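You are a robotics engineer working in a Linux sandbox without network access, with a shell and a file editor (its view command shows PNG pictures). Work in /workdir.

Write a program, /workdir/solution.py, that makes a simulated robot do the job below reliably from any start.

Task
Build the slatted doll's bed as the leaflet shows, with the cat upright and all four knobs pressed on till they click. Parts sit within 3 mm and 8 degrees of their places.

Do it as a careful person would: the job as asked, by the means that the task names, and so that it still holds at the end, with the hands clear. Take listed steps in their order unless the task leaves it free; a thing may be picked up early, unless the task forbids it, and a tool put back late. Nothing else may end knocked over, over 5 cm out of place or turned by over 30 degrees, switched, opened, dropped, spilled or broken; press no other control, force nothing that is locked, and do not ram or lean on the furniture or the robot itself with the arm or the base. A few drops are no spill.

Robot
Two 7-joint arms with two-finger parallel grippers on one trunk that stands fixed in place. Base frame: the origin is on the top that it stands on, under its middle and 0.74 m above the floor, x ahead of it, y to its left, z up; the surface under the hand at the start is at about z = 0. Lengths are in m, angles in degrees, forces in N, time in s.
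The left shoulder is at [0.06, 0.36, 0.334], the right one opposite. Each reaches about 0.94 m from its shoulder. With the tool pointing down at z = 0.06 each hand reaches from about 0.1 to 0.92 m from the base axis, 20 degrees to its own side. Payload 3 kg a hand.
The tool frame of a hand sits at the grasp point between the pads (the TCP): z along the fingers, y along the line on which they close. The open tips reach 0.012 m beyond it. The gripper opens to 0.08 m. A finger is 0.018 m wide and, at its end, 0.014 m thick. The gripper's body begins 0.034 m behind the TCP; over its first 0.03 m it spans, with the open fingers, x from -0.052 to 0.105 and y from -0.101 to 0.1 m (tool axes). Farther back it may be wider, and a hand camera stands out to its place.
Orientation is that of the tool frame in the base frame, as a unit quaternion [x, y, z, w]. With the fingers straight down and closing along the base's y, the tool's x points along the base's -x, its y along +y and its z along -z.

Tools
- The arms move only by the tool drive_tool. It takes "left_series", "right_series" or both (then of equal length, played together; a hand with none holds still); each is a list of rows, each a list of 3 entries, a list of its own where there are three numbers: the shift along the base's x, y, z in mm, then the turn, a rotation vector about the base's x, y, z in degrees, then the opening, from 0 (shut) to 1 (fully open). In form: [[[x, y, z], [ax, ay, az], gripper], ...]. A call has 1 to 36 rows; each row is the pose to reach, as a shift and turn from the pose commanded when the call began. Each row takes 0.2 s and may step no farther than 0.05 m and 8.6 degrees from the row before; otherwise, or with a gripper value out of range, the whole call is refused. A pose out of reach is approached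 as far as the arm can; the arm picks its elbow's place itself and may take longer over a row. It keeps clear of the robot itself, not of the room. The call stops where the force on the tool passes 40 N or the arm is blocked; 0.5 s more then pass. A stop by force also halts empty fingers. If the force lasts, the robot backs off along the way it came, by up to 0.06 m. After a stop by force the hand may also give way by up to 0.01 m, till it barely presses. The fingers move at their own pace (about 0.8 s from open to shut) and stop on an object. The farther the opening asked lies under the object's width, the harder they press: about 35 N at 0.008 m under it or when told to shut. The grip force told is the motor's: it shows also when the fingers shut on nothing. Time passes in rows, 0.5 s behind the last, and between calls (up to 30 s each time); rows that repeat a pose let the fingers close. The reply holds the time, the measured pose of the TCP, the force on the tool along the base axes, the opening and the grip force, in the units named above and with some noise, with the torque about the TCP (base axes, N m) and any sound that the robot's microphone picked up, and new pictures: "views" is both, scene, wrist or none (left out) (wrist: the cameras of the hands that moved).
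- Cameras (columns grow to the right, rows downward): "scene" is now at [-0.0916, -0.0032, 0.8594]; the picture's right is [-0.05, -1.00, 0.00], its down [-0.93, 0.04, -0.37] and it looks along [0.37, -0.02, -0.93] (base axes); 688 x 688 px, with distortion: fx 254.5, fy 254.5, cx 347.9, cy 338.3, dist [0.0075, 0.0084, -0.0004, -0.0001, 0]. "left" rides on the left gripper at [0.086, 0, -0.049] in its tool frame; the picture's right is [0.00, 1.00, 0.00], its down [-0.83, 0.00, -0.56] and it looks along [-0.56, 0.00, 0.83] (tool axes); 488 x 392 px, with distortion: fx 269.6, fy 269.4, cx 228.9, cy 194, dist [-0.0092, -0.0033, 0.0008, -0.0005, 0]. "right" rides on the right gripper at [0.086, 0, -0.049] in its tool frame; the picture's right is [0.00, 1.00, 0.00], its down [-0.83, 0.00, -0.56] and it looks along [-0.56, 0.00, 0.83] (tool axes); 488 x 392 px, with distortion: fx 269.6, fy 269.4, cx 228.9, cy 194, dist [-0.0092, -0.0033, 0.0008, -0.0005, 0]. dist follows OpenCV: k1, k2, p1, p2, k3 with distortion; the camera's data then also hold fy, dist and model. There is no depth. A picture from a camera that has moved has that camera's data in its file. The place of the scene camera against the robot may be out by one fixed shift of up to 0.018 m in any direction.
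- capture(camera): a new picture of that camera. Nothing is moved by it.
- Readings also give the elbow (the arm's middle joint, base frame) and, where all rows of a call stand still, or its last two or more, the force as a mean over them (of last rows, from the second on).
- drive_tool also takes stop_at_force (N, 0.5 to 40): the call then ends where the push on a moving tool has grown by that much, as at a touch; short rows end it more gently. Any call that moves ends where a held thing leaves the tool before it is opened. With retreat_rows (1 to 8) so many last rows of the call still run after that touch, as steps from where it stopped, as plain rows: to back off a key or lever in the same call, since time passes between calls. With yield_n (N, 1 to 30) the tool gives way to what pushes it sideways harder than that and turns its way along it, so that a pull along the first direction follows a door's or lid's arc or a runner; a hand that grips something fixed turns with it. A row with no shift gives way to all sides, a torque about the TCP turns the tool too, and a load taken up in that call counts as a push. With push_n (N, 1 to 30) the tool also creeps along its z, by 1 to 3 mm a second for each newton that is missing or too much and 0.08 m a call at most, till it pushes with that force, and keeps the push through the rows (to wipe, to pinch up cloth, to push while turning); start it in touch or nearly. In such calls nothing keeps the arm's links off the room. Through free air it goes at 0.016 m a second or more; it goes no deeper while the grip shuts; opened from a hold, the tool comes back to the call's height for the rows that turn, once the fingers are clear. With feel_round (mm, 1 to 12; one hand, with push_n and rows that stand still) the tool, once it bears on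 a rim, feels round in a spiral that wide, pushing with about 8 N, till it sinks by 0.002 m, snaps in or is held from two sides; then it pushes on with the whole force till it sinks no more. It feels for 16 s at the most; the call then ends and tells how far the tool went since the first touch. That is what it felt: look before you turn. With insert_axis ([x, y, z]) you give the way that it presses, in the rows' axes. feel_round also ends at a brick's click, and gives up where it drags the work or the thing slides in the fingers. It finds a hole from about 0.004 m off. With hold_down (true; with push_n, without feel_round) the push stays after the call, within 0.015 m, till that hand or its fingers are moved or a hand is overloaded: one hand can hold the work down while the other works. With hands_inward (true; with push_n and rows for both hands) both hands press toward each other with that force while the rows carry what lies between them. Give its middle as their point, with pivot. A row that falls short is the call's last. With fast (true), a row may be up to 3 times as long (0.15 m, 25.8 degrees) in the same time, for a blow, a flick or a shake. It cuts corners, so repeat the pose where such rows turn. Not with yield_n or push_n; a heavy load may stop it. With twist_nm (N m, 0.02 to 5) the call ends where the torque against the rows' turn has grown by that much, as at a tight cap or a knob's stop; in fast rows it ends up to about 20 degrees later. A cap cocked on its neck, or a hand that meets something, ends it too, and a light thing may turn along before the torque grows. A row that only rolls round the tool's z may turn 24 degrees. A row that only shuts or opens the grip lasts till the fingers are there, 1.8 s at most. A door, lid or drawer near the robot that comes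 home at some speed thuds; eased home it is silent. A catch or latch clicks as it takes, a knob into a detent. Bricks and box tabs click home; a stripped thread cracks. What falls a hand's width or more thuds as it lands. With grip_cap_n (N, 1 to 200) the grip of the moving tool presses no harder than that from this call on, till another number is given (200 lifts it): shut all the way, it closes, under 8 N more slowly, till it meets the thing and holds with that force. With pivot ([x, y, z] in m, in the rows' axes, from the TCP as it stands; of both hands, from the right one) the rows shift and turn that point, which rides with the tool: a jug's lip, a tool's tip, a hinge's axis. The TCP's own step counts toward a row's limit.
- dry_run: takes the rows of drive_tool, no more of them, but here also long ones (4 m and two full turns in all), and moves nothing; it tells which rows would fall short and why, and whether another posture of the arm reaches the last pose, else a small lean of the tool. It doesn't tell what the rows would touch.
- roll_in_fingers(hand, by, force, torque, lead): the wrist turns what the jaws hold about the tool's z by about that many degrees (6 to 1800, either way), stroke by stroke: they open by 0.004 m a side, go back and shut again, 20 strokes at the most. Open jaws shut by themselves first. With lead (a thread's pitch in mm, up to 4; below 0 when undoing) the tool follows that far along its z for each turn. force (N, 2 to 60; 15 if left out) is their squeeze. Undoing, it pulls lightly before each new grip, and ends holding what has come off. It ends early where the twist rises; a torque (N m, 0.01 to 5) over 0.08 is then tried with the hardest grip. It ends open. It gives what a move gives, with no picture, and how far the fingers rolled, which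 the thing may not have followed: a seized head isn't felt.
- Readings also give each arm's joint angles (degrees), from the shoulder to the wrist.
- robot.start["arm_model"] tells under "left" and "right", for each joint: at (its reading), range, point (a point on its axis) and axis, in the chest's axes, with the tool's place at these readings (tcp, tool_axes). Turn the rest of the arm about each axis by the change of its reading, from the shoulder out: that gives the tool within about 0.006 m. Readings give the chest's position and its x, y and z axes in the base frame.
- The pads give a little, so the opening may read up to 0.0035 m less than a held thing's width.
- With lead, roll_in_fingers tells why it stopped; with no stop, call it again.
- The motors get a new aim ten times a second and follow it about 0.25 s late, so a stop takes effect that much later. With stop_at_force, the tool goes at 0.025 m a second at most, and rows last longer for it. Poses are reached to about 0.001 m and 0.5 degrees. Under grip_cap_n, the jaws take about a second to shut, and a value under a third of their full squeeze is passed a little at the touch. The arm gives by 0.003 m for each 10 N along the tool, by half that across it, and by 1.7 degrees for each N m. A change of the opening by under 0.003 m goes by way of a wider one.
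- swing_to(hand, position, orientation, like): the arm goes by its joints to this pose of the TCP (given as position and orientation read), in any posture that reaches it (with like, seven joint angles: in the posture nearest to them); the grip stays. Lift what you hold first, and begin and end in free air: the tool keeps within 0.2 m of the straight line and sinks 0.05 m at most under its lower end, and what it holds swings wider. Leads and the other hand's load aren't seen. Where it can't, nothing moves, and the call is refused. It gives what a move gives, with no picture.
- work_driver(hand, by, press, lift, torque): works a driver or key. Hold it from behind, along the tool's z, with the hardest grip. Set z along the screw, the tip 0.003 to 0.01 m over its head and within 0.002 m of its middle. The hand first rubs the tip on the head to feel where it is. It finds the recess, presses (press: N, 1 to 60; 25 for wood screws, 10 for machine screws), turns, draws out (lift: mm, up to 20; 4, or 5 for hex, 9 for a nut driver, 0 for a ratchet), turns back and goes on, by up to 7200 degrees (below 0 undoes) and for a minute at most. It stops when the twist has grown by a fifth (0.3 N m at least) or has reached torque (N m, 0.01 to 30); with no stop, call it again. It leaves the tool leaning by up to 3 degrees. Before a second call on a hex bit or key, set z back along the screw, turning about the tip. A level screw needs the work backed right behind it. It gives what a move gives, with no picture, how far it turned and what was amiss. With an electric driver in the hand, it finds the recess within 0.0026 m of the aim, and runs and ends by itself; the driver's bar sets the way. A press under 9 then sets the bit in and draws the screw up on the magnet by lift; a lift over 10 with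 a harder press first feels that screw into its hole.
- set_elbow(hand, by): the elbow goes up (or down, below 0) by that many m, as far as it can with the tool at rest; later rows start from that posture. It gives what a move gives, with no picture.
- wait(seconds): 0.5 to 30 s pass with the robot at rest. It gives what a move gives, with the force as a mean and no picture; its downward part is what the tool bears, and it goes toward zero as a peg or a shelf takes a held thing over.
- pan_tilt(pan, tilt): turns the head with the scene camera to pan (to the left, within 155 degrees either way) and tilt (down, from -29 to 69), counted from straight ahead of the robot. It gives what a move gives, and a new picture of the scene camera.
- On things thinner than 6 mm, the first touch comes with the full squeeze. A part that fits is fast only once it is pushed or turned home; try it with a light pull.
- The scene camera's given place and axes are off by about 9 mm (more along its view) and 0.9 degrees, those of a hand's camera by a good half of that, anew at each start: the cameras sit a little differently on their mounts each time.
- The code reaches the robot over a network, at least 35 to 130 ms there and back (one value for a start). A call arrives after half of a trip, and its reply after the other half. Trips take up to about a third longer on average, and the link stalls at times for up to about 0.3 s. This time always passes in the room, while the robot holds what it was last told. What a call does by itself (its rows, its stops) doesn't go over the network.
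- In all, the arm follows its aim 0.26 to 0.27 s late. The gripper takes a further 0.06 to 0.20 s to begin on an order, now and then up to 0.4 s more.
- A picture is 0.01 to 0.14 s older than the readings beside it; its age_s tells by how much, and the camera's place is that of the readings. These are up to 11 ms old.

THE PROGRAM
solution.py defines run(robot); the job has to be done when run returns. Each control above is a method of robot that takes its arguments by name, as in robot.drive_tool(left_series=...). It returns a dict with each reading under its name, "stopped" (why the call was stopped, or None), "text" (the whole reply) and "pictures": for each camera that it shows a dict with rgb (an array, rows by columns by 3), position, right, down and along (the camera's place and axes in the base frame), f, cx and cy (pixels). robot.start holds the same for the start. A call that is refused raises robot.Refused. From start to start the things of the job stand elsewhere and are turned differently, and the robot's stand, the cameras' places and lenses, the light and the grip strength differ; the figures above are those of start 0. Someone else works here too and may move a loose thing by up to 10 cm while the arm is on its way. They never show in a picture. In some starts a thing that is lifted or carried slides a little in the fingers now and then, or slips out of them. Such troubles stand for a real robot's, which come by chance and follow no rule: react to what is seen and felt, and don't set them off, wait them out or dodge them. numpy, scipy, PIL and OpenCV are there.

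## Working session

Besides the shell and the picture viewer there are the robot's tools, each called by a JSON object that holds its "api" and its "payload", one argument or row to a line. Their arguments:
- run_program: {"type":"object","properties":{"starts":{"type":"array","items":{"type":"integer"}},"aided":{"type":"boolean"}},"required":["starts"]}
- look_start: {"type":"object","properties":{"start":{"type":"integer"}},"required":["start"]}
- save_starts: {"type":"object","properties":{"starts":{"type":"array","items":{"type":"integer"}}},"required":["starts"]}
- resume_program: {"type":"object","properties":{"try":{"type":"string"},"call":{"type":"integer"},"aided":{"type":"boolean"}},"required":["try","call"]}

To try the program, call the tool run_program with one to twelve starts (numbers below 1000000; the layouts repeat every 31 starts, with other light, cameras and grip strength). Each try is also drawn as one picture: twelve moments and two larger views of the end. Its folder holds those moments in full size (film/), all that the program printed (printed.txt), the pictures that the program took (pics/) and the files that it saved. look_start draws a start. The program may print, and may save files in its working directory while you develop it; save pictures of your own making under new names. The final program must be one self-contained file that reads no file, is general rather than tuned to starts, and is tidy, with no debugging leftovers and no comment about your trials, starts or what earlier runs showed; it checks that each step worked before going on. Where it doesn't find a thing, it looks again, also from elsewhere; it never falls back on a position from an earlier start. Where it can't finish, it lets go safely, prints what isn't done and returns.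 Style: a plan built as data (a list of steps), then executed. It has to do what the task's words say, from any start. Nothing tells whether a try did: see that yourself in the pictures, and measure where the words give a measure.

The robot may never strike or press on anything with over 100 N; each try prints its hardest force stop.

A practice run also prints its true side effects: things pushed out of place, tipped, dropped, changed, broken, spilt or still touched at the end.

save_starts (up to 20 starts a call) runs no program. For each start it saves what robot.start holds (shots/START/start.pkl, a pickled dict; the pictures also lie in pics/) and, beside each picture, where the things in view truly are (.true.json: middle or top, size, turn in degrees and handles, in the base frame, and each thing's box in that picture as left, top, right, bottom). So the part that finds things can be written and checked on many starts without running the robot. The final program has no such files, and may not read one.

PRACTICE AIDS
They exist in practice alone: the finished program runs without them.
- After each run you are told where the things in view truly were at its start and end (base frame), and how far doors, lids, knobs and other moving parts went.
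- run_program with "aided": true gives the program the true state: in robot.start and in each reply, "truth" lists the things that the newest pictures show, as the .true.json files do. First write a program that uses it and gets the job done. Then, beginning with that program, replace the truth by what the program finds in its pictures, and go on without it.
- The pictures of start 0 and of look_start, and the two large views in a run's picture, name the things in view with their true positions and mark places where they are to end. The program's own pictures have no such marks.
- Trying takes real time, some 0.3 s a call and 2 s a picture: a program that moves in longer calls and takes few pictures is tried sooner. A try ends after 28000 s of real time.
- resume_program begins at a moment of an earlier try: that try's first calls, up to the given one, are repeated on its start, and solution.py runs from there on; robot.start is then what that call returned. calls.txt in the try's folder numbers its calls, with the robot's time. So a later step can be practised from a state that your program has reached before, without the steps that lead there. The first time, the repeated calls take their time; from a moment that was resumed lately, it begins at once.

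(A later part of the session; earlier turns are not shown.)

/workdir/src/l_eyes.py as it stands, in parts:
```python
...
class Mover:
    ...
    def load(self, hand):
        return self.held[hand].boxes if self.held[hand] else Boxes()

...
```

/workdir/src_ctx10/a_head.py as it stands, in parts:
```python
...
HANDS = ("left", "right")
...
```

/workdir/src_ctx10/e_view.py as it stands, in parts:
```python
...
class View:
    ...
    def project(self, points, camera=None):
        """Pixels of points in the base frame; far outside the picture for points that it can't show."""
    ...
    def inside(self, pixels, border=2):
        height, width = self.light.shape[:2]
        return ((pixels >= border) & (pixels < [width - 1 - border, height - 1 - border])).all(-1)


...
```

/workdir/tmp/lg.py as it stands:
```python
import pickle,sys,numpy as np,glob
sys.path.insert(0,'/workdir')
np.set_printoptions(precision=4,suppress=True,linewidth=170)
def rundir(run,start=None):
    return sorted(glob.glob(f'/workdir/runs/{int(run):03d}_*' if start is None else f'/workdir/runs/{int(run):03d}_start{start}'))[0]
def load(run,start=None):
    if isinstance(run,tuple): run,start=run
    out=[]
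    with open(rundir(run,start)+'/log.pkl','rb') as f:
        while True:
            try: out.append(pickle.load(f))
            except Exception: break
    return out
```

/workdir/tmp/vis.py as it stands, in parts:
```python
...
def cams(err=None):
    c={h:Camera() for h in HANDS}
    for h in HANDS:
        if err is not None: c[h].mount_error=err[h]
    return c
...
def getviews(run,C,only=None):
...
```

{"api": "run_program", "payload": {
  "starts": [124,137,156,170,189,205,221,223]
}}

```text
start 124: the program ran to its end; ended at 744 s after 343 calls; force stops 0; side effects: none; picture: runs/036_start124/film.png
truly, at the start (base frame, m): doll bed frame middle [0.315, 0.071, 0.025], turned -93.0 degrees; bed lath middle [0.301, -0.095, 0.006], turned -90.0 degrees; bed lath middle [0.286, -0.163, 0.006], turned -95.0 degrees; bed lath middle [0.305, -0.217, 0.006], turned -90.0 degrees; bed lath middle [0.129, -0.014, 0.006], turned 0.0 degrees; bed lath middle [0.146, -0.214, 0.006], turned 174.0 degrees; headboard slat middle [0.346, 0.407, 0.06], turned -85.0 degrees; headboard slat middle [0.35, 0.355, 0.06], turned -85.0 degrees; headboard slat middle [0.354, 0.304, 0.06], turned -85.0 degrees; headboard slat middle [0.358, 0.252, 0.06], turned -85.0 degrees; footboard panel middle [0.29, 0.327, 0.04], turned -85.0 degrees; tall bed post middle [0.407, 0.412, 0.069], turned -85.0 degrees; tall bed post middle [0.412, 0.361, 0.069], turned -85.0 degrees; head rail middle [0.425, -0.178, 0.008], turned -170.0 degrees; short bed post middle [0.474, 0.4, 0.043], turned -10.0 degrees; short bed post middle [0.187, 0.266, 0.043], turned -83.0 degrees
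truly, at the end (base frame, m): doll bed frame middle [0.315, 0.071, 0.025], turned -93.0 degrees; bed lath middle [0.301, -0.095, 0.006], turned -90.0 degrees; bed lath middle [0.286, -0.163, 0.006], turned -95.0 degrees; bed lath middle [0.305, -0.217, 0.006], turned -90.0 degrees; bed lath middle [0.129, -0.014, 0.006], turned 0.0 degrees; bed lath middle [0.146, -0.214, 0.006], turned 174.0 degrees; headboard slat middle [0.37, 0.222, 0.01], turned 93.0 degrees; headboard slat middle [0.363, 0.185, 0.088], turned -93.0 degrees; headboard slat middle [0.309, 0.188, 0.088], turned -93.0 degrees; headboard slat middle [0.336, 0.187, 0.088], turned -93.0 degrees; footboard panel middle [0.29, 0.327, 0.04], turned -85.0 degrees; tall bed post middle [0.394, 0.184, 0.098], turned -3.0 degrees; tall bed post middle [0.251, 0.191, 0.098], turned -93.0 degrees; head rail middle [0.425, -0.178, 0.008], turned -170.0 degrees; short bed post middle [0.474, 0.4, 0.043], turned -10.0 degrees; short bed post middle [0.187, 0.266, 0.043], turned -83.0 degrees
Stopped: no hand can bring a slat to its seat.
Not done: stand the slats between them; put the head rail on; press the ball knobs on at the head.

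start 137: the program ran to its end; ended at 1669 s after 770 calls; force stops 0; side effects: none; picture: runs/036_start137/film.png
truly, at the start (base frame, m): doll bed frame middle [0.255, -0.057, 0.025], turned 92.0 degrees; bed lath middle [0.277, -0.247, 0.006], turned -100.0 degrees; bed lath middle [0.253, -0.313, 0.006], turned 96.0 degrees; bed lath middle [0.305, -0.373, 0.006], turned -96.0 degrees; bed lath middle [0.271, -0.43, 0.006], turned -87.0 degrees; bed lath middle [0.299, -0.514, 0.006], turned -98.0 degrees; headboard slat middle [0.325, 0.27, 0.06], turned -90.0 degrees; headboard slat middle [0.325, 0.218, 0.06], turned -90.0 degrees; headboard slat middle [0.325, 0.166, 0.06], turned -90.0 degrees; headboard slat middle [0.325, 0.114, 0.06], turned -90.0 degrees; footboard panel middle [0.263, 0.195, 0.04], turned -90.0 degrees; tall bed post middle [0.387, 0.27, 0.069], turned -90.0 degrees; tall bed post middle [0.387, 0.218, 0.069], turned -90.0 degrees; head rail middle [0.607, -0.361, 0.008], turned -174.0 degrees; short bed post middle [0.398, 0.314, 0.043], turned -60.0 degrees; short bed post middle [0.153, 0.205, 0.043], turned 4.0 degrees
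truly, at the end (base frame, m): doll bed frame middle [0.256, -0.057, 0.025], turned 92.0 degrees; bed lath middle [0.277, -0.247, 0.006], turned -100.0 degrees; bed lath middle [0.253, -0.313, 0.006], turned 96.0 degrees; bed lath middle [0.305, -0.373, 0.006], turned -96.0 degrees; bed lath middle [0.271, -0.43, 0.006], turned -87.0 degrees; bed lath middle [0.299, -0.514, 0.006], turned -98.0 degrees; headboard slat middle [0.274, -0.173, 0.088], turned -88.0 degrees; headboard slat middle [0.247, -0.174, 0.088], turned -88.0 degrees; headboard slat middle [0.22, -0.176, 0.088], turned -88.0 degrees; headboard slat middle [0.3, -0.172, 0.088], turned 92.0 degrees; footboard panel middle [0.263, 0.195, 0.04], turned -90.0 degrees; tall bed post middle [0.332, -0.171, 0.098], turned -178.0 degrees; tall bed post middle [0.188, -0.176, 0.098], turned -178.0 degrees; head rail middle [0.261, -0.173, 0.143], turned -88.0 degrees; short bed post middle [0.398, 0.314, 0.043], turned -60.0 degrees; short bed post middle [0.153, 0.205, 0.043], turned 4.0 degrees
Stopped: the frame is not where it was.
Not done: press the ball knobs on at the head.

start 156: the program ran to its end; ended at 750 s after 263 calls; force stops 0; side effects: none; picture: runs/036_start156/film.png
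truly, at the start (base frame, m): doll bed frame middle [0.34, -0.029, 0.025], turned -90.0 degrees; bed lath middle [0.175, -0.034, 0.006], turned 180.0 degrees; bed lath middle [0.592, -0.279, 0.006], turned -120.0 degrees; bed lath middle [0.288, -0.337, 0.006], turned -94.0 degrees; bed lath middle [0.13, -0.249, 0.006], turned 93.0 degrees; bed lath middle [0.299, -0.396, 0.006], turned -100.0 degrees; headboard slat middle [0.292, 0.307, 0.06], turned -97.0 degrees; headboard slat middle [0.286, 0.255, 0.06], turned -97.0 degrees; headboard slat middle [0.279, 0.204, 0.06], turned -97.0 degrees; headboard slat middle [0.273, 0.152, 0.06], turned -97.0 degrees; footboard panel middle [0.221, 0.24, 0.04], turned -97.0 degrees; tall bed post middle [0.354, 0.299, 0.069], turned -97.0 degrees; tall bed post middle [0.347, 0.247, 0.069], turned -97.0 degrees; short bed post middle [0.447, 0.148, 0.043], turned -20.0 degrees; short bed post middle [0.251, 0.407, 0.043], turned -81.0 degrees; foot rail middle [0.446, -0.316, 0.008], turned -152.0 degrees
truly, at the end (base frame, m): doll bed frame middle [0.34, -0.029, 0.025], turned -90.0 degrees; bed lath middle [0.175, -0.034, 0.006], turned 180.0 degrees; bed lath middle [0.592, -0.279, 0.006], turned -120.0 degrees; bed lath middle [0.288, -0.337, 0.006], turned -94.0 degrees; bed lath middle [0.13, -0.249, 0.006], turned 93.0 degrees; bed lath middle [0.299, -0.396, 0.006], turned -100.0 degrees; headboard slat middle [0.292, 0.307, 0.06], turned -97.0 degrees; headboard slat middle [0.286, 0.255, 0.06], turned -97.0 degrees; headboard slat middle [0.279, 0.204, 0.06], turned -97.0 degrees; headboard slat middle [0.273, 0.152, 0.06], turned -97.0 degrees; footboard panel middle [0.221, 0.24, 0.04], turned -97.0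 degrees; tall bed post middle [0.354, 0.299, 0.069], turned -97.0 degrees; tall bed post middle [0.347, 0.247, 0.069], turned -97.0 degrees; short bed post middle [0.413, -0.146, 0.078], turned 0.0 degrees; short bed post middle [0.269, -0.147, 0.078], turned 91.0 degrees; foot rail middle [0.446, -0.316, 0.008], turned -152.0 degrees
Stopped: no hand can bring a panel to its seat.
Not done: stand the cat panel between them; put the foot rail on; press the flat knobs on at the foot.

start 170: the program ran to its end; ended at 953 s after 334 calls; force stops 0; side effects: none; picture: runs/036_start170/film.png
truly, at the start (base frame, m): doll bed frame middle [0.223, 0.059, 0.025], turned 150.0 degrees; bed lath middle [0.306, -0.123, 0.006], turned -89.0 degrees; bed lath middle [0.305, -0.166, 0.006], turned -91.0 degrees; bed lath middle [0.225, -0.207, 0.006], turned -91.0 degrees; bed lath middle [0.285, -0.271, 0.006], turned -81.0 degrees; bed lath middle [0.307, -0.335, 0.006], turned -80.0 degrees; headboard slat middle [0.355, 0.399, 0.06], turned -98.0 degrees; headboard slat middle [0.348, 0.347, 0.06], turned -98.0 degrees; headboard slat middle [0.34, 0.296, 0.06], turned -98.0 degrees; headboard slat middle [0.333, 0.244, 0.06], turned -98.0 degrees; footboard panel middle [0.283, 0.333, 0.04], turned -98.0 degrees; tall bed post middle [0.417, 0.39, 0.069], turned -98.0 degrees; tall bed post middle [0.409, 0.338, 0.069], turned -98.0 degrees; head rail middle [0.433, -0.304, 0.008], turned -179.0 degrees; short bed post middle [0.261, 0.502, 0.043], turned 133.0 degrees; short bed post middle [0.184, 0.29, 0.043], turned -74.0 degrees
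truly, at the end (base frame, m): doll bed frame middle [0.223, 0.059, 0.025], turned 150.0 degrees; bed lath middle [0.306, -0.123, 0.006], turned -89.0 degrees; bed lath middle [0.305, -0.166, 0.006], turned -91.0 degrees; bed lath middle [0.225, -0.207, 0.006], turned -91.0 degrees; bed lath middle [0.285, -0.271, 0.006], turned -81.0 degrees; bed lath middle [0.307, -0.335, 0.006], turned -80.0 degrees; headboard slat middle [0.355, 0.399, 0.06], turned -98.0 degrees; headboard slat middle [0.348, 0.347, 0.06], turned -98.0 degrees; headboard slat middle [0.34, 0.296, 0.06], turned -98.0 degrees; headboard slat middle [0.333, 0.244, 0.06], turned -98.0 degrees; footboard panel middle [0.283, 0.333, 0.04], turned -98.0 degrees; tall bed post middle [0.417, 0.39, 0.069], turned -98.0 degrees; tall bed post middle [0.409, 0.338, 0.069], turned -98.0 degrees; head rail middle [0.433, -0.304, 0.008], turned -179.0 degrees; short bed post middle [0.157, 0.18, 0.078], turned -120.0 degrees; short bed post middle [0.085, 0.054, 0.078], turned 60.0 degrees
Stopped: no hand can bring a panel to its seat.
Not done: stand the cat panel between them; put the foot rail on; press the flat knobs on at the foot.

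start 189: the program ran to its end; ended at 1543 s after 801 calls; force stops 0; side effects: none; picture: runs/036_start189/film.png
truly, at the start (base frame, m): doll bed frame middle [0.315, 0.17, 0.025], turned -90.0 degrees; bed lath middle [0.265, 0.005, 0.006], turned -92.0 degrees; bed lath middle [0.265, -0.065, 0.006], turned -100.0 degrees; bed lath middle [0.165, 0.119, 0.006], turned 171.0 degrees; bed lath middle [0.212, -0.154, 0.006], turned -87.0 degrees; bed lath middle [0.255, -0.238, 0.006], turned -87.0 degrees; headboard slat middle [0.333, 0.52, 0.06], turned -88.0 degrees; headboard slat middle [0.335, 0.468, 0.06], turned -88.0 degrees; headboard slat middle [0.337, 0.417, 0.06], turned -88.0 degrees; headboard slat middle [0.34, 0.365, 0.06], turned -88.0 degrees; footboard panel middle [0.274, 0.443, 0.04], turned -88.0 degrees; tall bed post middle [0.395, 0.523, 0.069], turned -88.0 degrees; tall bed post middle [0.397, 0.471, 0.069], turned -88.0 degrees; head rail middle [0.413, -0.143, 0.008], turned -3.0 degrees; short bed post middle [0.46, 0.494, 0.043], turned -19.0 degrees; foot rail middle [0.487, -0.062, 0.008], turned 1.0 degrees
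truly, at the end (base frame, m): doll bed frame middle [0.315, 0.17, 0.025], turned -90.0 degrees; bed lath middle [0.265, 0.005, 0.006], turned -92.0 degrees; bed lath middle [0.265, -0.065, 0.006], turned -100.0 degrees; bed lath middle [0.165, 0.119, 0.006], turned 171.0 degrees; bed lath middle [0.212, -0.154, 0.006], turned -87.0 degrees; bed lath middle [0.255, -0.238, 0.006], turned -87.0 degrees; headboard slat middle [0.333, 0.52, 0.06], turned -88.0 degrees; headboard slat middle [0.335, 0.468, 0.06], turned -88.0 degrees; headboard slat middle [0.337, 0.417, 0.06], turned -88.0 degrees; headboard slat middle [0.34, 0.365, 0.06], turned -88.0 degrees; footboard panel middle [0.274, 0.443, 0.04], turned -88.0 degrees; tall bed post middle [0.398, 0.532, 0.069], turned -88.0 degrees; tall bed post middle [0.387, 0.286, 0.098], turned 180.0 degrees; head rail middle [0.413, -0.143, 0.008], turned -3.0 degrees; short bed post middle [0.46, 0.494, 0.043], turned -19.0 degrees; foot rail middle [0.487, -0.062, 0.008], turned 1.0 degrees
Stopped: no hand can bring a tall post to its seat.
Not done: stand the tall posts at the head; stand the slats between them; put the head rail on; press the ball knobs on at the head.

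start 205: the program ran to its end; ended at 1743 s after 933 calls; force stops 0; side effects: none; picture: runs/036_start205/film.png
truly, at the start (base frame, m): doll bed frame middle [0.315, 0.07, 0.025], turned -90.0 degrees; bed lath middle [0.154, 0.046, 0.006], turned -19.0 degrees; bed lath middle [0.301, -0.167, 0.006], turned -89.0 degrees; bed lath middle [0.286, -0.224, 0.006], turned -93.0 degrees; bed lath middle [0.268, -0.266, 0.006], turned -90.0 degrees; bed lath middle [0.29, -0.342, 0.006], turned -105.0 degrees; headboard slat middle [0.292, 0.408, 0.06], turned -95.0 degrees; headboard slat middle [0.287, 0.356, 0.06], turned -95.0 degrees; headboard slat middle [0.283, 0.304, 0.06], turned -95.0 degrees; headboard slat middle [0.278, 0.252, 0.06], turned -95.0 degrees; footboard panel middle [0.223, 0.338, 0.04], turned -95.0 degrees; tall bed post middle [0.353, 0.402, 0.069], turned -95.0 degrees; tall bed post middle [0.349, 0.35, 0.069], turned -95.0 degrees; head rail middle [0.415, -0.299, 0.008], turned 176.0 degrees; short bed post middle [0.49, 0.472, 0.043], turned 103.0 degrees; short bed post middle [0.436, 0.348, 0.043], turned -146.0 degrees
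truly, at the end (base frame, m): doll bed frame middle [0.315, 0.065, 0.025], turned -91.0 degrees; bed lath middle [0.154, 0.046, 0.006], turned -19.0 degrees; bed lath middle [0.301, -0.167, 0.006], turned -89.0 degrees; bed lath middle [0.286, -0.224, 0.006], turned -93.0 degrees; bed lath middle [0.268, -0.266, 0.006], turned -90.0 degrees; bed lath middle [0.29, -0.342, 0.006], turned -105.0 degrees; headboard slat middle [0.275, 0.182, 0.088], turned -90.0 degrees; headboard slat middle [0.356, 0.181, 0.088], turned -90.0 degrees; headboard slat middle [0.302, 0.182, 0.088], turned -90.0 degrees; headboard slat middle [0.33, 0.181, 0.088], turned -90.0 degrees; footboard panel middle [0.223, 0.338, 0.04], turned -95.0 degrees; tall bed post middle [0.388, 0.181, 0.098], turned 179.0 degrees; tall bed post middle [0.244, 0.182, 0.098], turned -178.0 degrees; head rail middle [0.316, 0.181, 0.143], turned 90.0 degrees; short bed post middle [0.49, 0.472, 0.043], turned 103.0 degrees; short bed post middle [0.472, 0.293, 0.011], turned -129.0 degrees
Stopped: the frame is not where it was.
Not done: press the ball knobs on at the head.

start 221: the program ran to its end; ended at 948 s after 392 calls; force stops 0; side effects: none; picture: runs/036_start221/film.png
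truly, at the start (base frame, m): doll bed frame middle [0.329, -0.045, 0.025], turned -92.0 degrees; bed lath middle [0.307, -0.255, 0.006], turned -88.0 degrees; bed lath middle [0.299, -0.337, 0.006], turned 93.0 degrees; bed lath middle [0.083, -0.19, 0.006], turned -32.0 degrees; bed lath middle [0.31, -0.478, 0.006], turned 89.0 degrees; bed lath middle [0.315, -0.403, 0.006], turned -84.0 degrees; headboard slat middle [0.257, 0.356, 0.06], turned -98.0 degrees; headboard slat middle [0.251, 0.304, 0.06], turned -98.0 degrees; headboard slat middle [0.244, 0.253, 0.06], turned -98.0 degrees; headboard slat middle [0.237, 0.201, 0.06], turned -98.0 degrees; footboard panel middle [0.186, 0.289, 0.04], turned -98.0 degrees; tall bed post middle [0.319, 0.348, 0.069], turned -98.0 degrees; tall bed post middle [0.312, 0.296, 0.069], turned -98.0 degrees; head rail middle [0.434, -0.324, 0.008], turned -10.0 degrees; short bed post middle [0.483, 0.314, 0.043], turned 42.0 degrees; short bed post middle [0.207, 0.14, 0.043], turned -154.0 degrees
truly, at the end (base frame, m): doll bed frame middle [0.329, -0.045, 0.025], turned -92.0 degrees; bed lath middle [0.307, -0.255, 0.006], turned -88.0 degrees; bed lath middle [0.299, -0.337, 0.006], turned 93.0 degrees; bed lath middle [0.083, -0.19, 0.006], turned -32.0 degrees; bed lath middle [0.31, -0.478, 0.006], turned 89.0 degrees; bed lath middle [0.315, -0.403, 0.006], turned -84.0 degrees; headboard slat middle [0.257, 0.356, 0.06], turned -98.0 degrees; headboard slat middle [0.251, 0.304, 0.06], turned -98.0 degrees; headboard slat middle [0.244, 0.253, 0.06], turned -98.0 degrees; headboard slat middle [0.237, 0.201, 0.06], turned -98.0 degrees; footboard panel middle [0.186, 0.289, 0.04], turned -98.0 degrees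; tall bed post middle [0.319, 0.348, 0.069], turned -98.0 degrees; tall bed post middle [0.312, 0.296, 0.069], turned -98.0 degrees; head rail middle [0.434, -0.324, 0.008], turned -10.0 degrees; short bed post middle [0.252, -0.159, 0.078], turned -92.0 degrees; short bed post middle [0.396, -0.164, 0.078], turned 178.0 degrees
Stopped: no hand can bring a panel to its seat.
Not done: stand the cat panel between them; put the foot rail on; press the flat knobs on at the foot.

start 223: the program ran to its end; ended at 830 s after 278 calls; force stops 0; side effects: none; picture: runs/036_start223/film.png
truly, at the start (base frame, m): doll bed frame middle [0.315, -0.13, 0.025], turned -90.0 degrees; bed lath middle [0.049, -0.213, 0.006], turned -7.0 degrees; bed lath middle [0.317, -0.374, 0.006], turned -92.0 degrees; bed lath middle [0.311, -0.417, 0.006], turned -88.0 degrees; bed lath middle [0.255, -0.469, 0.006], turned -89.0 degrees; bed lath middle [0.235, -0.547, 0.006], turned -80.0 degrees; headboard slat middle [0.328, 0.238, 0.06], turned -82.0 degrees; headboard slat middle [0.335, 0.186, 0.06], turned -82.0 degrees; headboard slat middle [0.343, 0.135, 0.06], turned -82.0 degrees; headboard slat middle [0.35, 0.083, 0.06], turned -82.0 degrees; footboard panel middle [0.277, 0.154, 0.04], turned -82.0 degrees; tall bed post middle [0.389, 0.247, 0.069], turned -82.0 degrees; tall bed post middle [0.396, 0.195, 0.069], turned -82.0 degrees; head rail middle [0.439, -0.346, 0.008], turned 180.0 degrees; short bed post middle [0.123, -0.006, 0.043], turned -100.0 degrees; short bed post middle [0.181, -0.088, 0.043], turned -92.0 degrees
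truly, at the end (base frame, m): doll bed frame middle [0.316, -0.131, 0.025], turned -90.0 degrees; bed lath middle [0.049, -0.213, 0.006], turned -7.0 degrees; bed lath middle [0.317, -0.374, 0.006], turned -92.0 degrees; bed lath middle [0.311, -0.417, 0.006], turned -88.0 degrees; bed lath middle [0.255, -0.469, 0.006], turned -89.0 degrees; bed lath middle [0.235, -0.547, 0.006], turned -80.0 degrees; headboard slat middle [0.328, 0.238, 0.06], turned -82.0 degrees; headboard slat middle [0.335, 0.186, 0.06], turned -82.0 degrees; headboard slat middle [0.343, 0.135, 0.06], turned -82.0 degrees; headboard slat middle [0.35, 0.083, 0.06], turned -82.0 degrees; footboard panel middle [0.277, 0.154, 0.04], turned -82.0 degrees; tall bed post middle [0.389, 0.247, 0.069], turned -82.0 degrees; tall bed post middle [0.396, 0.195, 0.069], turned -82.0 degrees; head rail middle [0.439, -0.346, 0.008], turned 180.0 degrees; short bed post middle [0.388, -0.248, 0.078], turned 0.0 degrees; short bed post middle [0.244, -0.247, 0.078], turned 0.0 degrees
Stopped: no hand can bring a panel to its seat.
Not done: stand the cat panel between them; put the foot rail on; press the flat knobs on at the foot.
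```

```bash
cd /workdir; for s in 124 156 170 221 223; do echo "=== $s"; grep -v "^$" runs/036_start$s/log.txt | uniq | grep -v "^ CHECK" | awk '/no hand can/{n++; if(n>2) next} {print}' | cut -c1-290 | head -24; done
```

```text
=== 124
calibrated 0.97 8 91.5
tall post [-117.  -72.] r 92 c0.8 seen 0.60 p0.90 s1.0 [-0.2  0.6] seen 0.69 p0.78 s1.0 [-0.1 -0.1] w-0.5  Fz 0.1 | frame 0.96 [0.2 0. ] 0.05 hand 0.64/0.65 > [-0.2  0.   0.2] 
tall post [-117.   72.] l 149 c1.3 seen 0.72 p0.86 s1.0 [ 0.4 -0.3] seen 0.69 p0.88 s1.0 [-0.8  0.5] w-0.3  Fz -1.2 LETGO
 ! Dropped('left') 173.7 [0.416 0.266 0.18 ]
  seated? tall post | 0.14 [-1.  -0.6 -3.9] 3.9  fallen tall post [0.32 0.76] (array([0.417, 0.268, 0.081]), array([-0.,  0.,  1.]))
tall post [-117.   72.] r 194 c0.1 seen 0.60 p0.80 s1.0 [-0.5  0.5] seen 0.61 p0.86 s1.0 [-0.5  0. ] w-0.6  | frame 0.99 [-0.1  0.4] 0.01 hand 0.51/0.64 > [ 0.3 -0.5  0.2] 
slat [-117.   14.] r 235 c0.7 seen 0.68 p0.85 s0.9 [ 0.2 -1.9] seen 0.57 p0.93 s0.9 [-2.2  2.1] w-0.7  Fz 0.2 | frame 1.00 [0.4 0.3] 0.02 hand 0.61/0.62 > [ 0.2 -0.1  0. ] 
slat [-117.  -14.] r 270 c0.0 seen 0.77 p0.85 s0.9 [-0.1 -2. ] seen 0.69 p0.91 s0.9 [1.8 1.5] w-0.6  Fz -0.1 | frame 0.97 [0. 0.] 0.01 hand 0.46/0.70 > [-0.4 -0.1  0.1] 
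slat [-117.   40.] r 302 c0.0 seen 0.72 p0.84 s0.9 [-0.5 -2.3] seen 0.69 p0.80 s0.9 [2.2 2.1] w-0.2  Fz -0.1 | frame 0.98 [-0.   0.4] 0.09 hand 0.47/0.71 > [ 0.2  0.  14.7] feel 5 [ 0.  -0.1  0. ] 
slat [-117.  -40.] r 336 c2.4 seen 0.71 p0.90 s0.9 [-0.1 -1.1] seen 0.71 p0.86 s0.9 [1.5 1.2] w-0.3  Fz -0.5 LETGO
 ! Dropped('right') 357.9 [0.286 0.224 0.231]
  seated? slat | 0.14 [-0.4  8.1 -1.7] 1.7  fallen slat [0.74] (array([0.37 , 0.222, 0.01 ]), array([0., 1., 0.]))
 ! Misplaced('no hand can bring a slat to its seat') 378.5 [0.335 0.272 0.2  ]
 ! Misplaced('no hand can bring a slat to its seat') 411.5 [0.419 0.271 0.2  ]
=== 156
calibrated 0.98 8 88.3
short post [117.  72.] l 88 c0.0 seen 0.66 p0.76 s1.0 [-0.3 -0.2] seen 0.65 p0.85 s1.0 [-0.2 -0.3] w-0.4  LETGO
 ! Dropped('left') 134.2 [0.449 0.135 0.117]
  seated? short post | 0.08 [-0.1  7.9  3.1] 3.1
  seated? short post | 0.07 [0.  3.1 1.2] 1.2  fallen short post [0.73] (array([0.449, 0.135, 0.043]), array([0., 0., 1.]))
short post [117.  72.] l 157 c0.0 seen 0.68 p0.90 s1.0 [-0.4  0. ] seen 0.68 p0.86 s1.0 [ 0.  -0.1] w-0.5  | frame 1.00 [-0.  -0.1] 0.01 hand 0.68/0.71 > [ 0.2 -0.1 -0.1] 
short post [117. -72.] l 186 c17.7 seen 0.62 p0.88 s1.0 [-0.7 -0.5] seen 0.80 p0.56 s1.0 [0.5 0.4] w-0.3  | frame 0.98 [ 0.2 -0.1] 0.02 hand 0.80/0.83 > [-0.1  0.   0.2] 
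 ! Misplaced('no hand can bring a panel to its seat') 229.4 [ 0.341 -0.098  0.187]
 ! Misplaced('no hand can bring a panel to its seat') 272.7 [0.326 0.231 0.182]
=== 170
calibrated 0.98 8 91.7
short post [117.  72.] r 92 c5.1 seen 0.68 p0.89 s1.0 [-0.2 -0.8] seen 0.65 p0.71 s1.0 [0.4 1.2] w-0.3  | frame 0.99 [-0.1  0.2] 0.07 hand 0.74/0.66 > [-0.5 -0.1  0.2] 
short post [117. -72.] l 166 c7.9 seen 0.73 p0.87 s1.0 [-0.7 -0.1] seen 0.62 p0.93 s1.0 [ 0.1 -0.5] w-0.3  LETGO
 ! Dropped('left') 193.1 [0.203 0.203 0.207]
  seated? short post | 0.09 [-0.1  0.3 -4.9] 5.7  fallen short post [0.48 0.7 ] (array([0.217, 0.179, 0.011]), array([-1.  , -0.01,  0.01]))
DRAG short post [13. 22.  0.] short post r 214 c14.4 seen 0.59 p0.73 s1.0 [ 0.9 -0.1] seen 0.23 p0.00 s0.0 [-1.1 -1.3] press [-0.6 -0.2  0.1] slid [12.6 21.7  0. ] [-0.8 -0.5  3.1] None
short post [117. -72.] OVER l 287 c17.4 seen 0.70 p0.89 s1.0 [-0.   0.3] seen 0.67 p0.83 s1.0 [0.5 0.1] w-0.5  pass [-0.1  0.6  0.4] w-0.3 [-0.5 -0.8 -0.7] | frame 0.96 [ 0.  -0.2] 0.08 hand 0.75/0.69 > [ 0.6  0.7 15. ] feel 5 [ 1.3 -0.2  0.5] 
 ! Misplaced('no hand can bring a panel to its seat') 353.4 [0.182 0.082 0.175]
 ! Misplaced('no hand can bring a panel to its seat') 400.7 [0.377 0.426 0.29 ]
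=== 221
calibrated 0.98 8 89.8
short post [117. -72.] l 90 c0.0 seen 0.71 p0.89 s1.0 [-0.2 -0.4] seen 0.71 p0.88 s1.0 [ 0.6 -0.4] w-0.8  | frame 0.98 [-0.4 -0.3] 0.06 hand 0.69/0.81 > [ 0.3 -0.5  0.2] 
short post [117.  72.] r 151 c0.2 seen 0.73 p0.89 s1.0 [ 0.7 -0.9] seen 0.75 p0.86 s1.0 [-0.3 -0. ] w-0.5  LETGO
 ! Dropped('right') 176.5 [0.28  0.079 0.13 ]
  seated? short post | 0.13 [-0.  -7.2  0.8] 1.1  fallen short post [0.12 0.75] (array([0.279, 0.079, 0.093]), array([-0., -0.,  1.]))
short post [117.  72.] r 194 c0.2 seen 0.65 p0.87 s1.0 [-0.4  0. ] seen 0.71 p0.89 s1.0 [ 0.6 -0.5] w-0.6  | frame 0.96 [-0.1  0.1] 0.11 hand 0.71/0.67 > [-0.1  0.1 -0.1] 
 ! Misplaced('no hand can bring a panel to its seat') 229.9 [ 0.318 -0.218  0.157]
 ! Misplaced('no hand can bring a panel to its seat') 283.4 [ 0.191 -0.86   0.462]
=== 223
calibrated 0.99 8 84.9
short post [117. -72.] l 85 c0.8 seen 0.74 p0.87 s1.0 [-0.2 -0.1] seen 0.68 p0.84 s1.0 [0.1 0.1] w-0.3  | frame 0.99 [0.3 0. ] 0.03 hand 0.70/0.71 > [-0.   0.3  0. ] 
short post [117.  72.] r 144 c1.6 seen 0.69 p0.87 s1.0 [-0.2 -0.3] seen 0.65 p0.46 s1.0 [ 0.3 -0.2] w-0.5  LETGO
 ! Dropped('right') 168.2 [ 0.242 -0.058  0.128]
  seated? short post | 0.11 [ 0.1  2.8 -0.5] 1.1  fallen short post [0.69 0.74] (array([ 0.312, -0.077,  0.01 ]), array([-1.  ,  0.05,  0.01]))
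short post rest r 188 c15.0 seen 0.75 p0.90 s1.0 [-0.7  0.8] seen 0.61 p0.85 s1.0 [-0.7 -0.2] w-0.6  down [ 0.6  0.4 -0.8]
short post [117.  72.] r 219 c7.1 seen 0.58 p0.93 s1.0 [0.8 0.6] seen 0.65 p0.95 s1.0 [-0.7 -0.9] w-0.6  | frame 0.96 [ 0.2 -0.9] 0.06 hand 0.59/0.60 > [ 0.1  0.5 13.8] feel 5 [0.2 0.2 0.1] 
 ! Misplaced('no hand can bring a panel to its seat') 252.3 [ 0.335 -0.204  0.187]
 ! Misplaced('no hand can bring a panel to its seat') 296.9 [0.327 0.203 0.2  ]
```

```bash
cd /workdir && for s in 137 189 205; do echo "=== $s"; grep -v "^$" runs/036_start$s/log.txt | uniq | grep -v "^ CHECK" | awk '/no hand can|frame is not/{n++; if(n>3) next} {print}' | sed -E 's/ seen [0-9.]+ p[0-9.]+ s[0-9.]+ \[[^]]*\]//g' | cut -c1-250 | head -44; done
```

```text
=== 137
calibrated 0.97 8 87.0
tall post [-117.  -72.] r 87 c0.9 w-0.5  Fz -1.1 | frame 0.98 [-0.4  0.1] 0.04 hand 0.62/0.70 > [ 0.1 -0.2  0.3] 
tall post [-117.   72.] l 141 c1.0 w-0.5  Fz -0.8 LETGO
 ! Dropped('left') 167.5 [0.386 0.113 0.167]
  gone ball knob 0.06 [0.389 0.044 0.017]
  seated? tall post | 0.04 [-0.   0.3  3.1] 3.2  fallen tall post [0.55 0.74] (array([0.357, 0.039, 0.016]), array([-0.99, -0.03, -0.14]))
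  fallen ball knob [0.65 0.06 0.66] (array([0.447, 0.032, 0.012]), array([-0.98,  0.  ,  0.2 ]))
 ! Misplaced('no hand can bring a tall post to its seat') 189.5 [0.434 0.163 0.2  ]
 ! Misplaced('no hand can bring a tall post to its seat') 240.7 [0.407 0.088 0.2  ]
 ! Misplaced('no hand can bring a tall post to its seat') 291.9 [0.406 0.088 0.2  ]
tall post [-117.   72.] OVER l 650 c14.9 w-0.7  pass [ 0.4  0.1 -0. ] w-22.0 [ 0.  -0.6 -0.3]
 ! Trouble('the left hand did not get hold of a tall post') 702.0 [ 0.385 -0.028  0.315]
tall post rest r 702 c0.1 down [ 2.6  5.3 -0.1]
tall post [-117.   72.] OVER l 747 c9.1
 ! Misplaced('a tall post is not where it was') 753.1 [0.563 0.27  0.09 ]
  fallen tall post [0.77 0.28] (array([0.567, 0.272, 0.011]), array([-1.,  0.,  0.]))
tall post [-117.   72.] OVER l 772 c9.2 w-0.5  pass [-0.5  0.1  0. ] w-0.7 [0.4 1.2 0.3] | frame 1.00 [0.1 0.1] 0.01 hand 0.68/0.56 > [-0.4 -0.2 14.4] feel 19 [2.1 1.7 0.3] 
slat [-117.   40.] l 851 c1.0 w-0.6  Fz 0.3 | frame 0.96 [ 0.1 -0.1] 0.0 hand 0.57/0.62 > [ 0.2 -0.4 -0. ] 
slat [-117.  -40.] l 884 c0.5 w-0.1  Fz 0.2 | frame 0.96 [ 0.1 -0.2] 0.01 hand 0.52/0.68 > [ 0.   0.1 -0.1] 
slat [-117.   14.] l 922 c1.7 w-0.6  Fz 0.3 | frame 0.99 [ 0.  -0.2] 0.05 hand 0.59/0.65 > [ 0.4 -0.3 -0.2] 
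slat [-117.  -14.] r 955 c3.4 w-0.5  Fz 0.6 LETGO
 ! Dropped('right') 984.6 [0.364 0.043 0.279]
  seated? slat | 0.13 [ 0.  -6.8  8. ] 8.1  fallen slat [0.79] (array([ 0.362, -0.005,  0.004]), array([-1.,  0.,  0.]))
DRAG slat [25.  0.  0.] slat l 1004 c45.2 press [0.1 0.2 0.3] slid [24.6 -0.2 -0. ] [-0.2  0.1  2.3] None
slat [-117.  -14.] OVER l 1059 c16.0 w-1.3  pass [ 0.5  0.7 -0. ] w-0.6 [-0.5 -1.   0.3] | frame 0.96 [0. 0.] 0.04 hand 0.56/0.74 > [ 0.5  0.2 -1.3] 
head rail [-117.    0.] r 1124 c4.3 w-1.0  LETGO
 ! Dropped('right') 1148.4 [ 0.539 -0.274  0.234]
  fallen head rail [0.84] (array([ 0.521, -0.277,  0.008]), array([0., 0., 1.]))
head rail [-117.    0.] r 1174 c5.1 w-1.3  | frame 0.94 [0.3 0.4] 0.03 hand 0.76/0.77 > [-0.1  0.3  0.2] 
ball knob [-117.  -72.] l 1218 c0.0 w-2.4  LETGO
 ! Dropped('left') 1251.3 [ 0.405 -0.089  0.095]
  fallen ball knob [0.64 0.67] (array([ 0.404, -0.089,  0.017]), array([0., 0., 1.]))
ball knob [-117.  -72.] l 1278 c0.0
 ! Misplaced('a ball knob is not where it was') 1285.6 [ 0.432 -0.102  0.067]
  fallen ball knob [0.63 0.04 0.65] (array([ 0.497, -0.066,  0.017]), array([0.01, 0.01, 1.  ]))
ball knob [-117.  -72.] l 1310 c0.0 w-2.6  | frame 0.86 [-0.2 -0. ] 0.0 hand 0.64/0.61 > [-0.6 -0.5 -0.5] ['snap']
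ball knob [-117.   72.] l 1337 c6.4 w-2.1  | frame 0.00 [0. 0.] 0.0
ball knob [-117.   72.] l 1381 c5.8 | frame 0.00 [0. 0.] 0.0
ball knob [-117.   72.] l 1410 c5.8 | frame 0.00 [0. 0.] 0.0
ball knob [-117.   72.] l 1438 c5.8 | frame 0.00 [0. 0.] 0.0
ball knob [-117.   72.] l 1467 c5.8 | frame 0.00 [0. 0.] 0.0
ball knob [-117.   72.] l 1496 c5.8 | frame 0.00 [0. 0.] 0.0
ball knob [-117.   72.] l 1525 c5.8 | frame 0.00 [0. 0.] 0.0
ball knob [-117.   72.] l 1553 c5.8 | frame 0.00 [0. 0.] 0.0
=== 189
calibrated 0.98 8 90.0
tall post [-117.   72.] l 90 c1.1 w-0.6  Fz 0.0 | frame 0.99 [-0.2  0. ] 0.01 hand 0.70/0.45 > [-0.8 -0.6  0.1] 
tall post [-117.  -72.] l 135 c7.1 w-0.4  Fz -0.7 LETGO
 ! Dropped('left') 152.6 [0.396 0.521 0.221]
  seated? tall post | 0.06 [0.1 0.4 0.1] 0.2  fallen tall post [0.23 0.  ] (array([0.402, 0.536, 0.063]), array([0., 0., 1.]))
  whole table
  seated? tall post | 0.10 [0.3 6.5 6.8] 7.2  fallen tall post [0.08 0.  ] (array([0.122, 0.02 , 0.063]), array([0., 0., 1.]))
  seated? tall post | 0.07 [0.1 0.1 5.7] 6.1  fallen tall post [0.21 0.32] (array([0.397, 0.53 , 0.079]), array([-0.04,  0.03,  1.  ]))
 ! Misplaced('a tall post is nowhere to be seen') 273.9 [0.383 0.493 0.147]
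  seated? tall post | 0.07 [0.1 4.5 6.6] 6.7  fallen tall post [0.14 0.15] (array([0.538, 0.134, 0.109]), array([-0.1 ,  0.01,  1.  ]))
  whole table
  seated? tall post | 0.10 [0.2 6.8 6.9] 7.3  fallen tall post [0.09 0.  ] (array([0.114, 0.012, 0.063]), array([0., 0., 1.]))
  seated? tall post | 0.08 [-0.   0.6  5.7] 6.0  fallen tall post [0.22 0.  ] (array([0.396, 0.528, 0.063]), array([0., 0., 1.]))
 ! Misplaced('a tall post is nowhere to be seen') 393.3 [0.384 0.493 0.147]
  seated? tall post | 0.07 [0.2 4.3 6.6] 6.7  fallen tall post [0.15 0.14] (array([ 0.07 , -0.022,  0.063]), array([0., 0., 1.]))
  whole table
  seated? tall post | 0.10 [-0.   6.7  8.4] 8.8  fallen tall post [0.09 0.  ] (array([0.115, 0.012, 0.063]), array([0., 0., 1.]))
  seated? tall post | 0.08 [-0.1  0.7  5.8] 6.1  fallen tall post [0.22 0.3 ] (array([0.397, 0.531, 0.079]), array([-0.04,  0.02,  1.  ]))
 ! Misplaced('a tall post is nowhere to be seen') 513.2 [0.384 0.493 0.147]
  seated? tall post | 0.08 [0.1 3.7 6.5] 6.7  fallen tall post [0.16 0.18] (array([0.516, 0.12 , 0.116]), array([-0.76, -0.1 , -0.64]))
  whole table
  seated? tall post | 0.10 [0.1 6.5 7. ] 7.5  fallen tall post [0.09 0.  ] (array([0.123, 0.021, 0.063]), array([0., 0., 1.]))
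  seated? tall post | 0.08 [-0.1  0.5  5.8] 6.2  fallen tall post [0.23 0.29] (array([0.397, 0.53 , 0.08 ]), array([ 0.04, -0.02,  1.  ]))
 ! Misplaced('a tall post is nowhere to be seen') 632.2 [0.384 0.493 0.147]
  seated? tall post | 0.07 [0.1 4.3 6.4] 6.5  fallen tall post [0.13 0.15] (array([0.517, 0.122, 0.102]), array([-0.73, -0.05, -0.69]))
  whole table
  seated? tall post | 0.10 [0.2 6.6 6.8] 7.2  fallen tall post [0.09 0.  ] (array([0.121, 0.019, 0.063]), array([0., 0., 1.]))
  seated? tall post | 0.08 [-0.   0.5  5.8] 6.1  fallen tall post [0.21 0.31] (array([0.397, 0.531, 0.079]), array([-0.04,  0.01,  1.  ]))
 ! Misplaced('a tall post is nowhere to be seen') 753.7 [0.384 0.493 0.146]
  seated? tall post | 0.08 [0.  4.4 7. ] 7.1  fallen tall post [0.16 0.17] (array([0.514, 0.123, 0.106]), array([-0.71, -0.1 , -0.7 ]))
  whole table
  seated? tall post | 0.09 [0.2 6.7 7.3] 7.7  fallen tall post [0.08 0.  ] (array([0.117, 0.014, 0.063]), array([0., 0., 1.]))
  seated? tall post | 0.07 [ 0.   0.7 -2.5] 2.7  fallen tall post [0.21 0.33] (array([0.397, 0.53 , 0.078]), array([-0.02,  0.04,  1.  ]))
 ! Misplaced('a tall post is nowhere to be seen') 875.8 [0.384 0.492 0.147]
  seated? tall post | 0.07 [0.2 4.5 7.2] 7.2  fallen tall post [0.16 0.17] (array([0.54 , 0.127, 0.106]), array([-0.1 ,  0.01,  1.  ]))
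  whole table
  seated? tall post | 0.10 [-0.   6.8  7.5] 7.9  fallen tall post [0.09 0.  ] (array([0.113, 0.013, 0.063]), array([0., 0., 1.]))
  seated? tall post | 0.08 [-0.   0.4  6. ] 6.4  fallen tall post [0.22 0.33] (array([0.398, 0.531, 0.076]), array([-0.01,  0.06,  1.  ]))
 ! Misplaced('a tall post is nowhere to be seen') 996.3 [0.384 0.493 0.147]
  seated? tall post | 0.07 [-0.1  4.2  6.5] 6.5  fallen tall post [0.16 0.12] (array([ 0.069, -0.023,  0.063]), array([0., 0., 1.]))
  whole table
  seated? tall post | 0.10 [0.2 6.6 6.9] 7.4  fallen tall post [0.1 0. ] (array([0.123, 0.016, 0.063]), array([0., 0., 1.]))
  seated? tall post | 0.09 [-0.   0.7  6. ] 6.4  fallen tall post [0.22 0.25] (array([0.401, 0.536, 0.075]), array([0.09, 0.03, 1.  ]))
 ! Misplaced('a tall post is nowhere to be seen') 1119.0 [0.384 0.493 0.147]
=== 205
calibrated 0.97 8 90.7
tall post [-117.  -72.] r 91 c0.1 w-0.6  Fz -0.3 | frame 1.00 [-0.3  0.1] 0.03 hand 0.65/0.74 > [ 0.  -0.1 -0.1] 
tall post [-117.   72.] r 151 c0.8 w-0.5  Fz -0.7 LETGO
 ! Dropped('right') 168.9 [0.372 0.363 0.172]
  seated? tall post | 0.10 [ 0.   8.  -5.7] 6.2  fallen tall post [0.69 0.5 ] (array([0.456, 0.351, 0.011]), array([-1.,  0.,  0.]))
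tall post pluck l 187 c40.7 w0.0 
tall post rest l 228 c0.0 down [ 0.1 -0.1  0.2]
tall post [-117.   72.] l 266 c8.0 w-0.6  | frame 0.98 [-0.   0.1] 0.16 hand 0.60/0.68 > [ 0.3 -0.3  0.2] 
slat [-117.   14.] r 295 c0.8 w-0.4  Fz -0.3 | frame 0.99 [ 0.5 -0.1] 0.05 hand 0.47/0.66 > [-0.2  0.   0.1] 
slat [-117.  -40.] r 337 c0.8 w-0.2  Fz 0.3 LETGO
 ! Dropped('right') 363.6 [ 0.515 -0.126  0.136]
  fallen slat [0.81] (array([ 0.52 , -0.061,  0.004]), array([-1.,  0.,  0.]))
slat [-117.  -14.] r 382 c0.8 w-0.4  Fz -0.8 | frame 1.00 [0.4 0.1] 0.01 hand 0.68/0.61 > [0.1 0.3 0. ] 
slat [-117.  -40.] l 419 c4.7 w-0.5  Fz 0.9 | frame 0.95 [0.2 0.3] 0.13 hand 0.61/0.52 > [ 0.1 -0.3 14.5] feel 20 [-1.5  0.9 -1. ] 
slat [-117.   40.] OVER r 475 c10.5 w-1.0  pass [ 0.3 -0.4 -0.5] w-0.2 [-0.6  1.2  0.9] | frame 1.00 [-0.2  0.3] 0.07 hand 0.58/0.72 > [ 0.7 -0.6 -2.4]  | frame 1.00 [0.1 0.2] 0.04 hand 0.49/0.72 > [ 0.3 -0.3 12.1] feel 19 [-1.4 -2.2 -3.2] 
 ! Trouble('a slat would not go in') 564.4 [0.355 0.184 0.16 ]
slat rest r 564 c5.0 down [ 0.6 -0.2 -2.9]
slat [-117.   40.] r 599 c0.0 w-0.5  | frame 0.99 [0.1 0.1] 0.01 hand 0.48/0.81 > [ 0.5  0.1 14.1] feel 19 [-3.5 -2.6 -0.4] 
head rail [-117.    0.] r 648 c0.3 w-0.4  LETGO
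 ! Dropped('right') 669.5 [ 0.14  -0.15   0.138]
  fallen head rail [0.84] (array([ 0.076, -0.15 ,  0.008]), array([0., 0., 1.]))
head rail [-117.    0.] l 694 c2.4 w-0.7  | frame 1.00 [-0. -0.] 0.05 hand 0.66/0.71 > [ 0.2 -0.5  0. ] 
ball knob [-117.   72.] r 742 c0.0 w-2.3  LETGO
 ! Dropped('right') 783.1 [ 0.14  -0.15   0.132]
  fallen ball knob [0.36 0.38] (array([ 0.167, -0.067,  0.011]), array([-0.97, -0.  ,  0.25]))
  whole table
  gone short post 0.06 [0.436 0.349 0.043]
  fallen ball knob [0.] 
  fallen ball knob [0.35 0.37] (array([ 0.159, -0.068,  0.011]), array([-0.96,  0.  ,  0.27]))
  fallen ball knob [0.] 
ball knob [-117.   72.] r 923 c0.0 w-2.4  | frame 0.95 [0.2 0. ] 0.06 hand 0.70/0.63 > [0.  0.1 0.4] ['snap']
 ! Misplaced('a ball knob is nowhere to be seen') 951.5 [0.388 0.18  0.218]
  fallen ball knob [0.29 0.3 ] (array([ 0.166, -0.065,  0.019]), array([ 0.13, -0.  ,  0.99]))
  whole table
  fallen ball knob [0.] 
  fallen ball knob [0.27 0.31] (array([ 0.159, -0.068,  0.012]), array([-0.98,  0.01,  0.21]))
  fallen ball knob [0.] 
 ! Misplaced('a ball knob is nowhere to be seen') 1082.3 [0.313 0.362 0.159]
  fallen ball knob [0.3 0.3] (array([ 0.161, -0.071,  0.012]), array([-0.99,  0.  ,  0.17]))
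  whole table
  fallen ball knob [0.] 
  fallen ball knob [0.3  0.33] (array([ 0.159, -0.068,  0.011]), array([-0.99, -0.01,  0.17]))
  fallen ball knob [0. 0.] (array([0.266, 0.144, 0.017]), array([0., 0., 1.]))
 ! Misplaced('a ball knob is nowhere to be seen') 1214.8 [0.313 0.362 0.158]
```

```bash
cd /workdir && grep -v "^$" runs/036_start205/log.txt | tail -22 | cut -c1-220; cd tmp; cat > v5.py <<'EOF'
from vis import *
import copy
def session(run,s):
    d=pickle.load(open(rundir(run,s)+'/stock.pkl','rb')); C=cams({h:d['cams'][h][0] for h in HANDS})
    for h in HANDS: C[h].tints=d['cams'][h][1]
    return d,C
def views_between(run,s,C,t0,t1):
    L=load(run,s); T=[]; t=0
    for n,kw,r in L:
        t=r.get('t',t) if n not in('capture','dry_run') else t; T.append(t)
    return getviews((run,s),C,lambda i,n:t0<=T[i]<=t1)
def crops(V,p,size=44,sc=4):
    ims=[]
    for v in V:
        u=v.project(np.array([p]))[0]
        if v.inside(u[None],5)[0]:
            im=cv2.getRectSubPix(v.rgb,(size,size),tuple(map(float,u)))
            ims.append(cv2.resize(im[...,::-1],None,fx=sc,fy=sc,interpolation=cv2.INTER_CUBIC))
    return ims
if __name__=='__main__':
    d,C=session(36,205); V=views_between(36,205,C,783,812); print(len(V))
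    ims=crops(V,(0.16,-0.068,0.012),50); cv2.imwrite('o.png',np.hstack(ims[:7]))
EOF
python v5.py
```

```text
  whole table
ball knob [-117.  -72.] r 1413 c0.9 seen 0.34 p0.76 s1.0 [ 2.5 -0.7] seen 0.32 p0.78 s1.0 [-3.7 -1.2] w-2.2  | frame 0.87 [0.2 0.2] 0.07 hand 0.11/0.23 > [-0.4 -0.1  9.4] feel 17 [-2.1  0.3  9.3] feel 17 [ 2.9 -1.7  9.7]
 ! Trouble('a ball knob would not go in') 1517.0 [0.247 0.179 0.198]
ball knob rest r 1517 c0.4 down [ 0.1 -0.1  0. ]
PRESS r 1546 | frame 0.97 [0.7 0.2] 0.05 w-1.9  press 8 [388.6 182.  173.9] ['snap']
ball knob [-117.  -72.] r 1560 c0.0 seen 0.35 p0.87 s1.0 [ 0.9 -4.4] seen 0.30 p0.46 s1.0 [5.1 0.7]
 ! Misplaced('a ball knob is not where it was') 1568.2 [ 0.49  -0.125  0.065]
  fallen ball knob [0.45 0.41 0.41] (array([ 0.486, -0.124,  0.012]), array([-0.99,  0.  ,  0.17]))
ball knob [-117.  -72.] r 1586 c5.5 seen 0.23 p0.16 s1.0 [1.  1.2]
 ! Misplaced('a ball knob is not where it was') 1590.0 [ 0.477 -0.141  0.068]
  fallen ball knob [0.42 0.49 0.4 ] (array([ 0.486, -0.124,  0.012]), array([-0.99,  0.  ,  0.17]))
ball knob [-117.  -72.] r 1608 c5.5 seen 0.25 p0.17 s1.0 [ 0.6 -0.1] seen 0.23 p0.26 s1.0 [-3.  -0.3] w-2.2  | frame 0.00 [0. 0.] 0.0
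 ! Misplaced('the frame is not where it was') 1636.8 [0.245 0.185 0.216]
ball knob [-117.  -72.] r 1655 c3.2 | frame 0.00 [0. 0.] 0.0
 ! Misplaced('the frame is not where it was') 1658.1 [0.245 0.185 0.216]
ball knob [-117.  -72.] r 1676 c3.2 | frame 0.00 [0. 0.] 0.0
 ! Misplaced('the frame is not where it was') 1679.3 [0.245 0.184 0.215]
ball knob [-117.  -72.] r 1698 c3.2 | frame 0.00 [0. 0.] 0.0
 ! Misplaced('the frame is not where it was') 1700.5 [0.245 0.184 0.216]
ball knob [-117.  -72.] r 1719 c3.2 | frame 0.00 [0.3 0.4] 0.02
 ! Misplaced('the frame is not where it was') 1721.7 [0.245 0.184 0.215]
 down [-0.3  0.1 -5.2]
6
```

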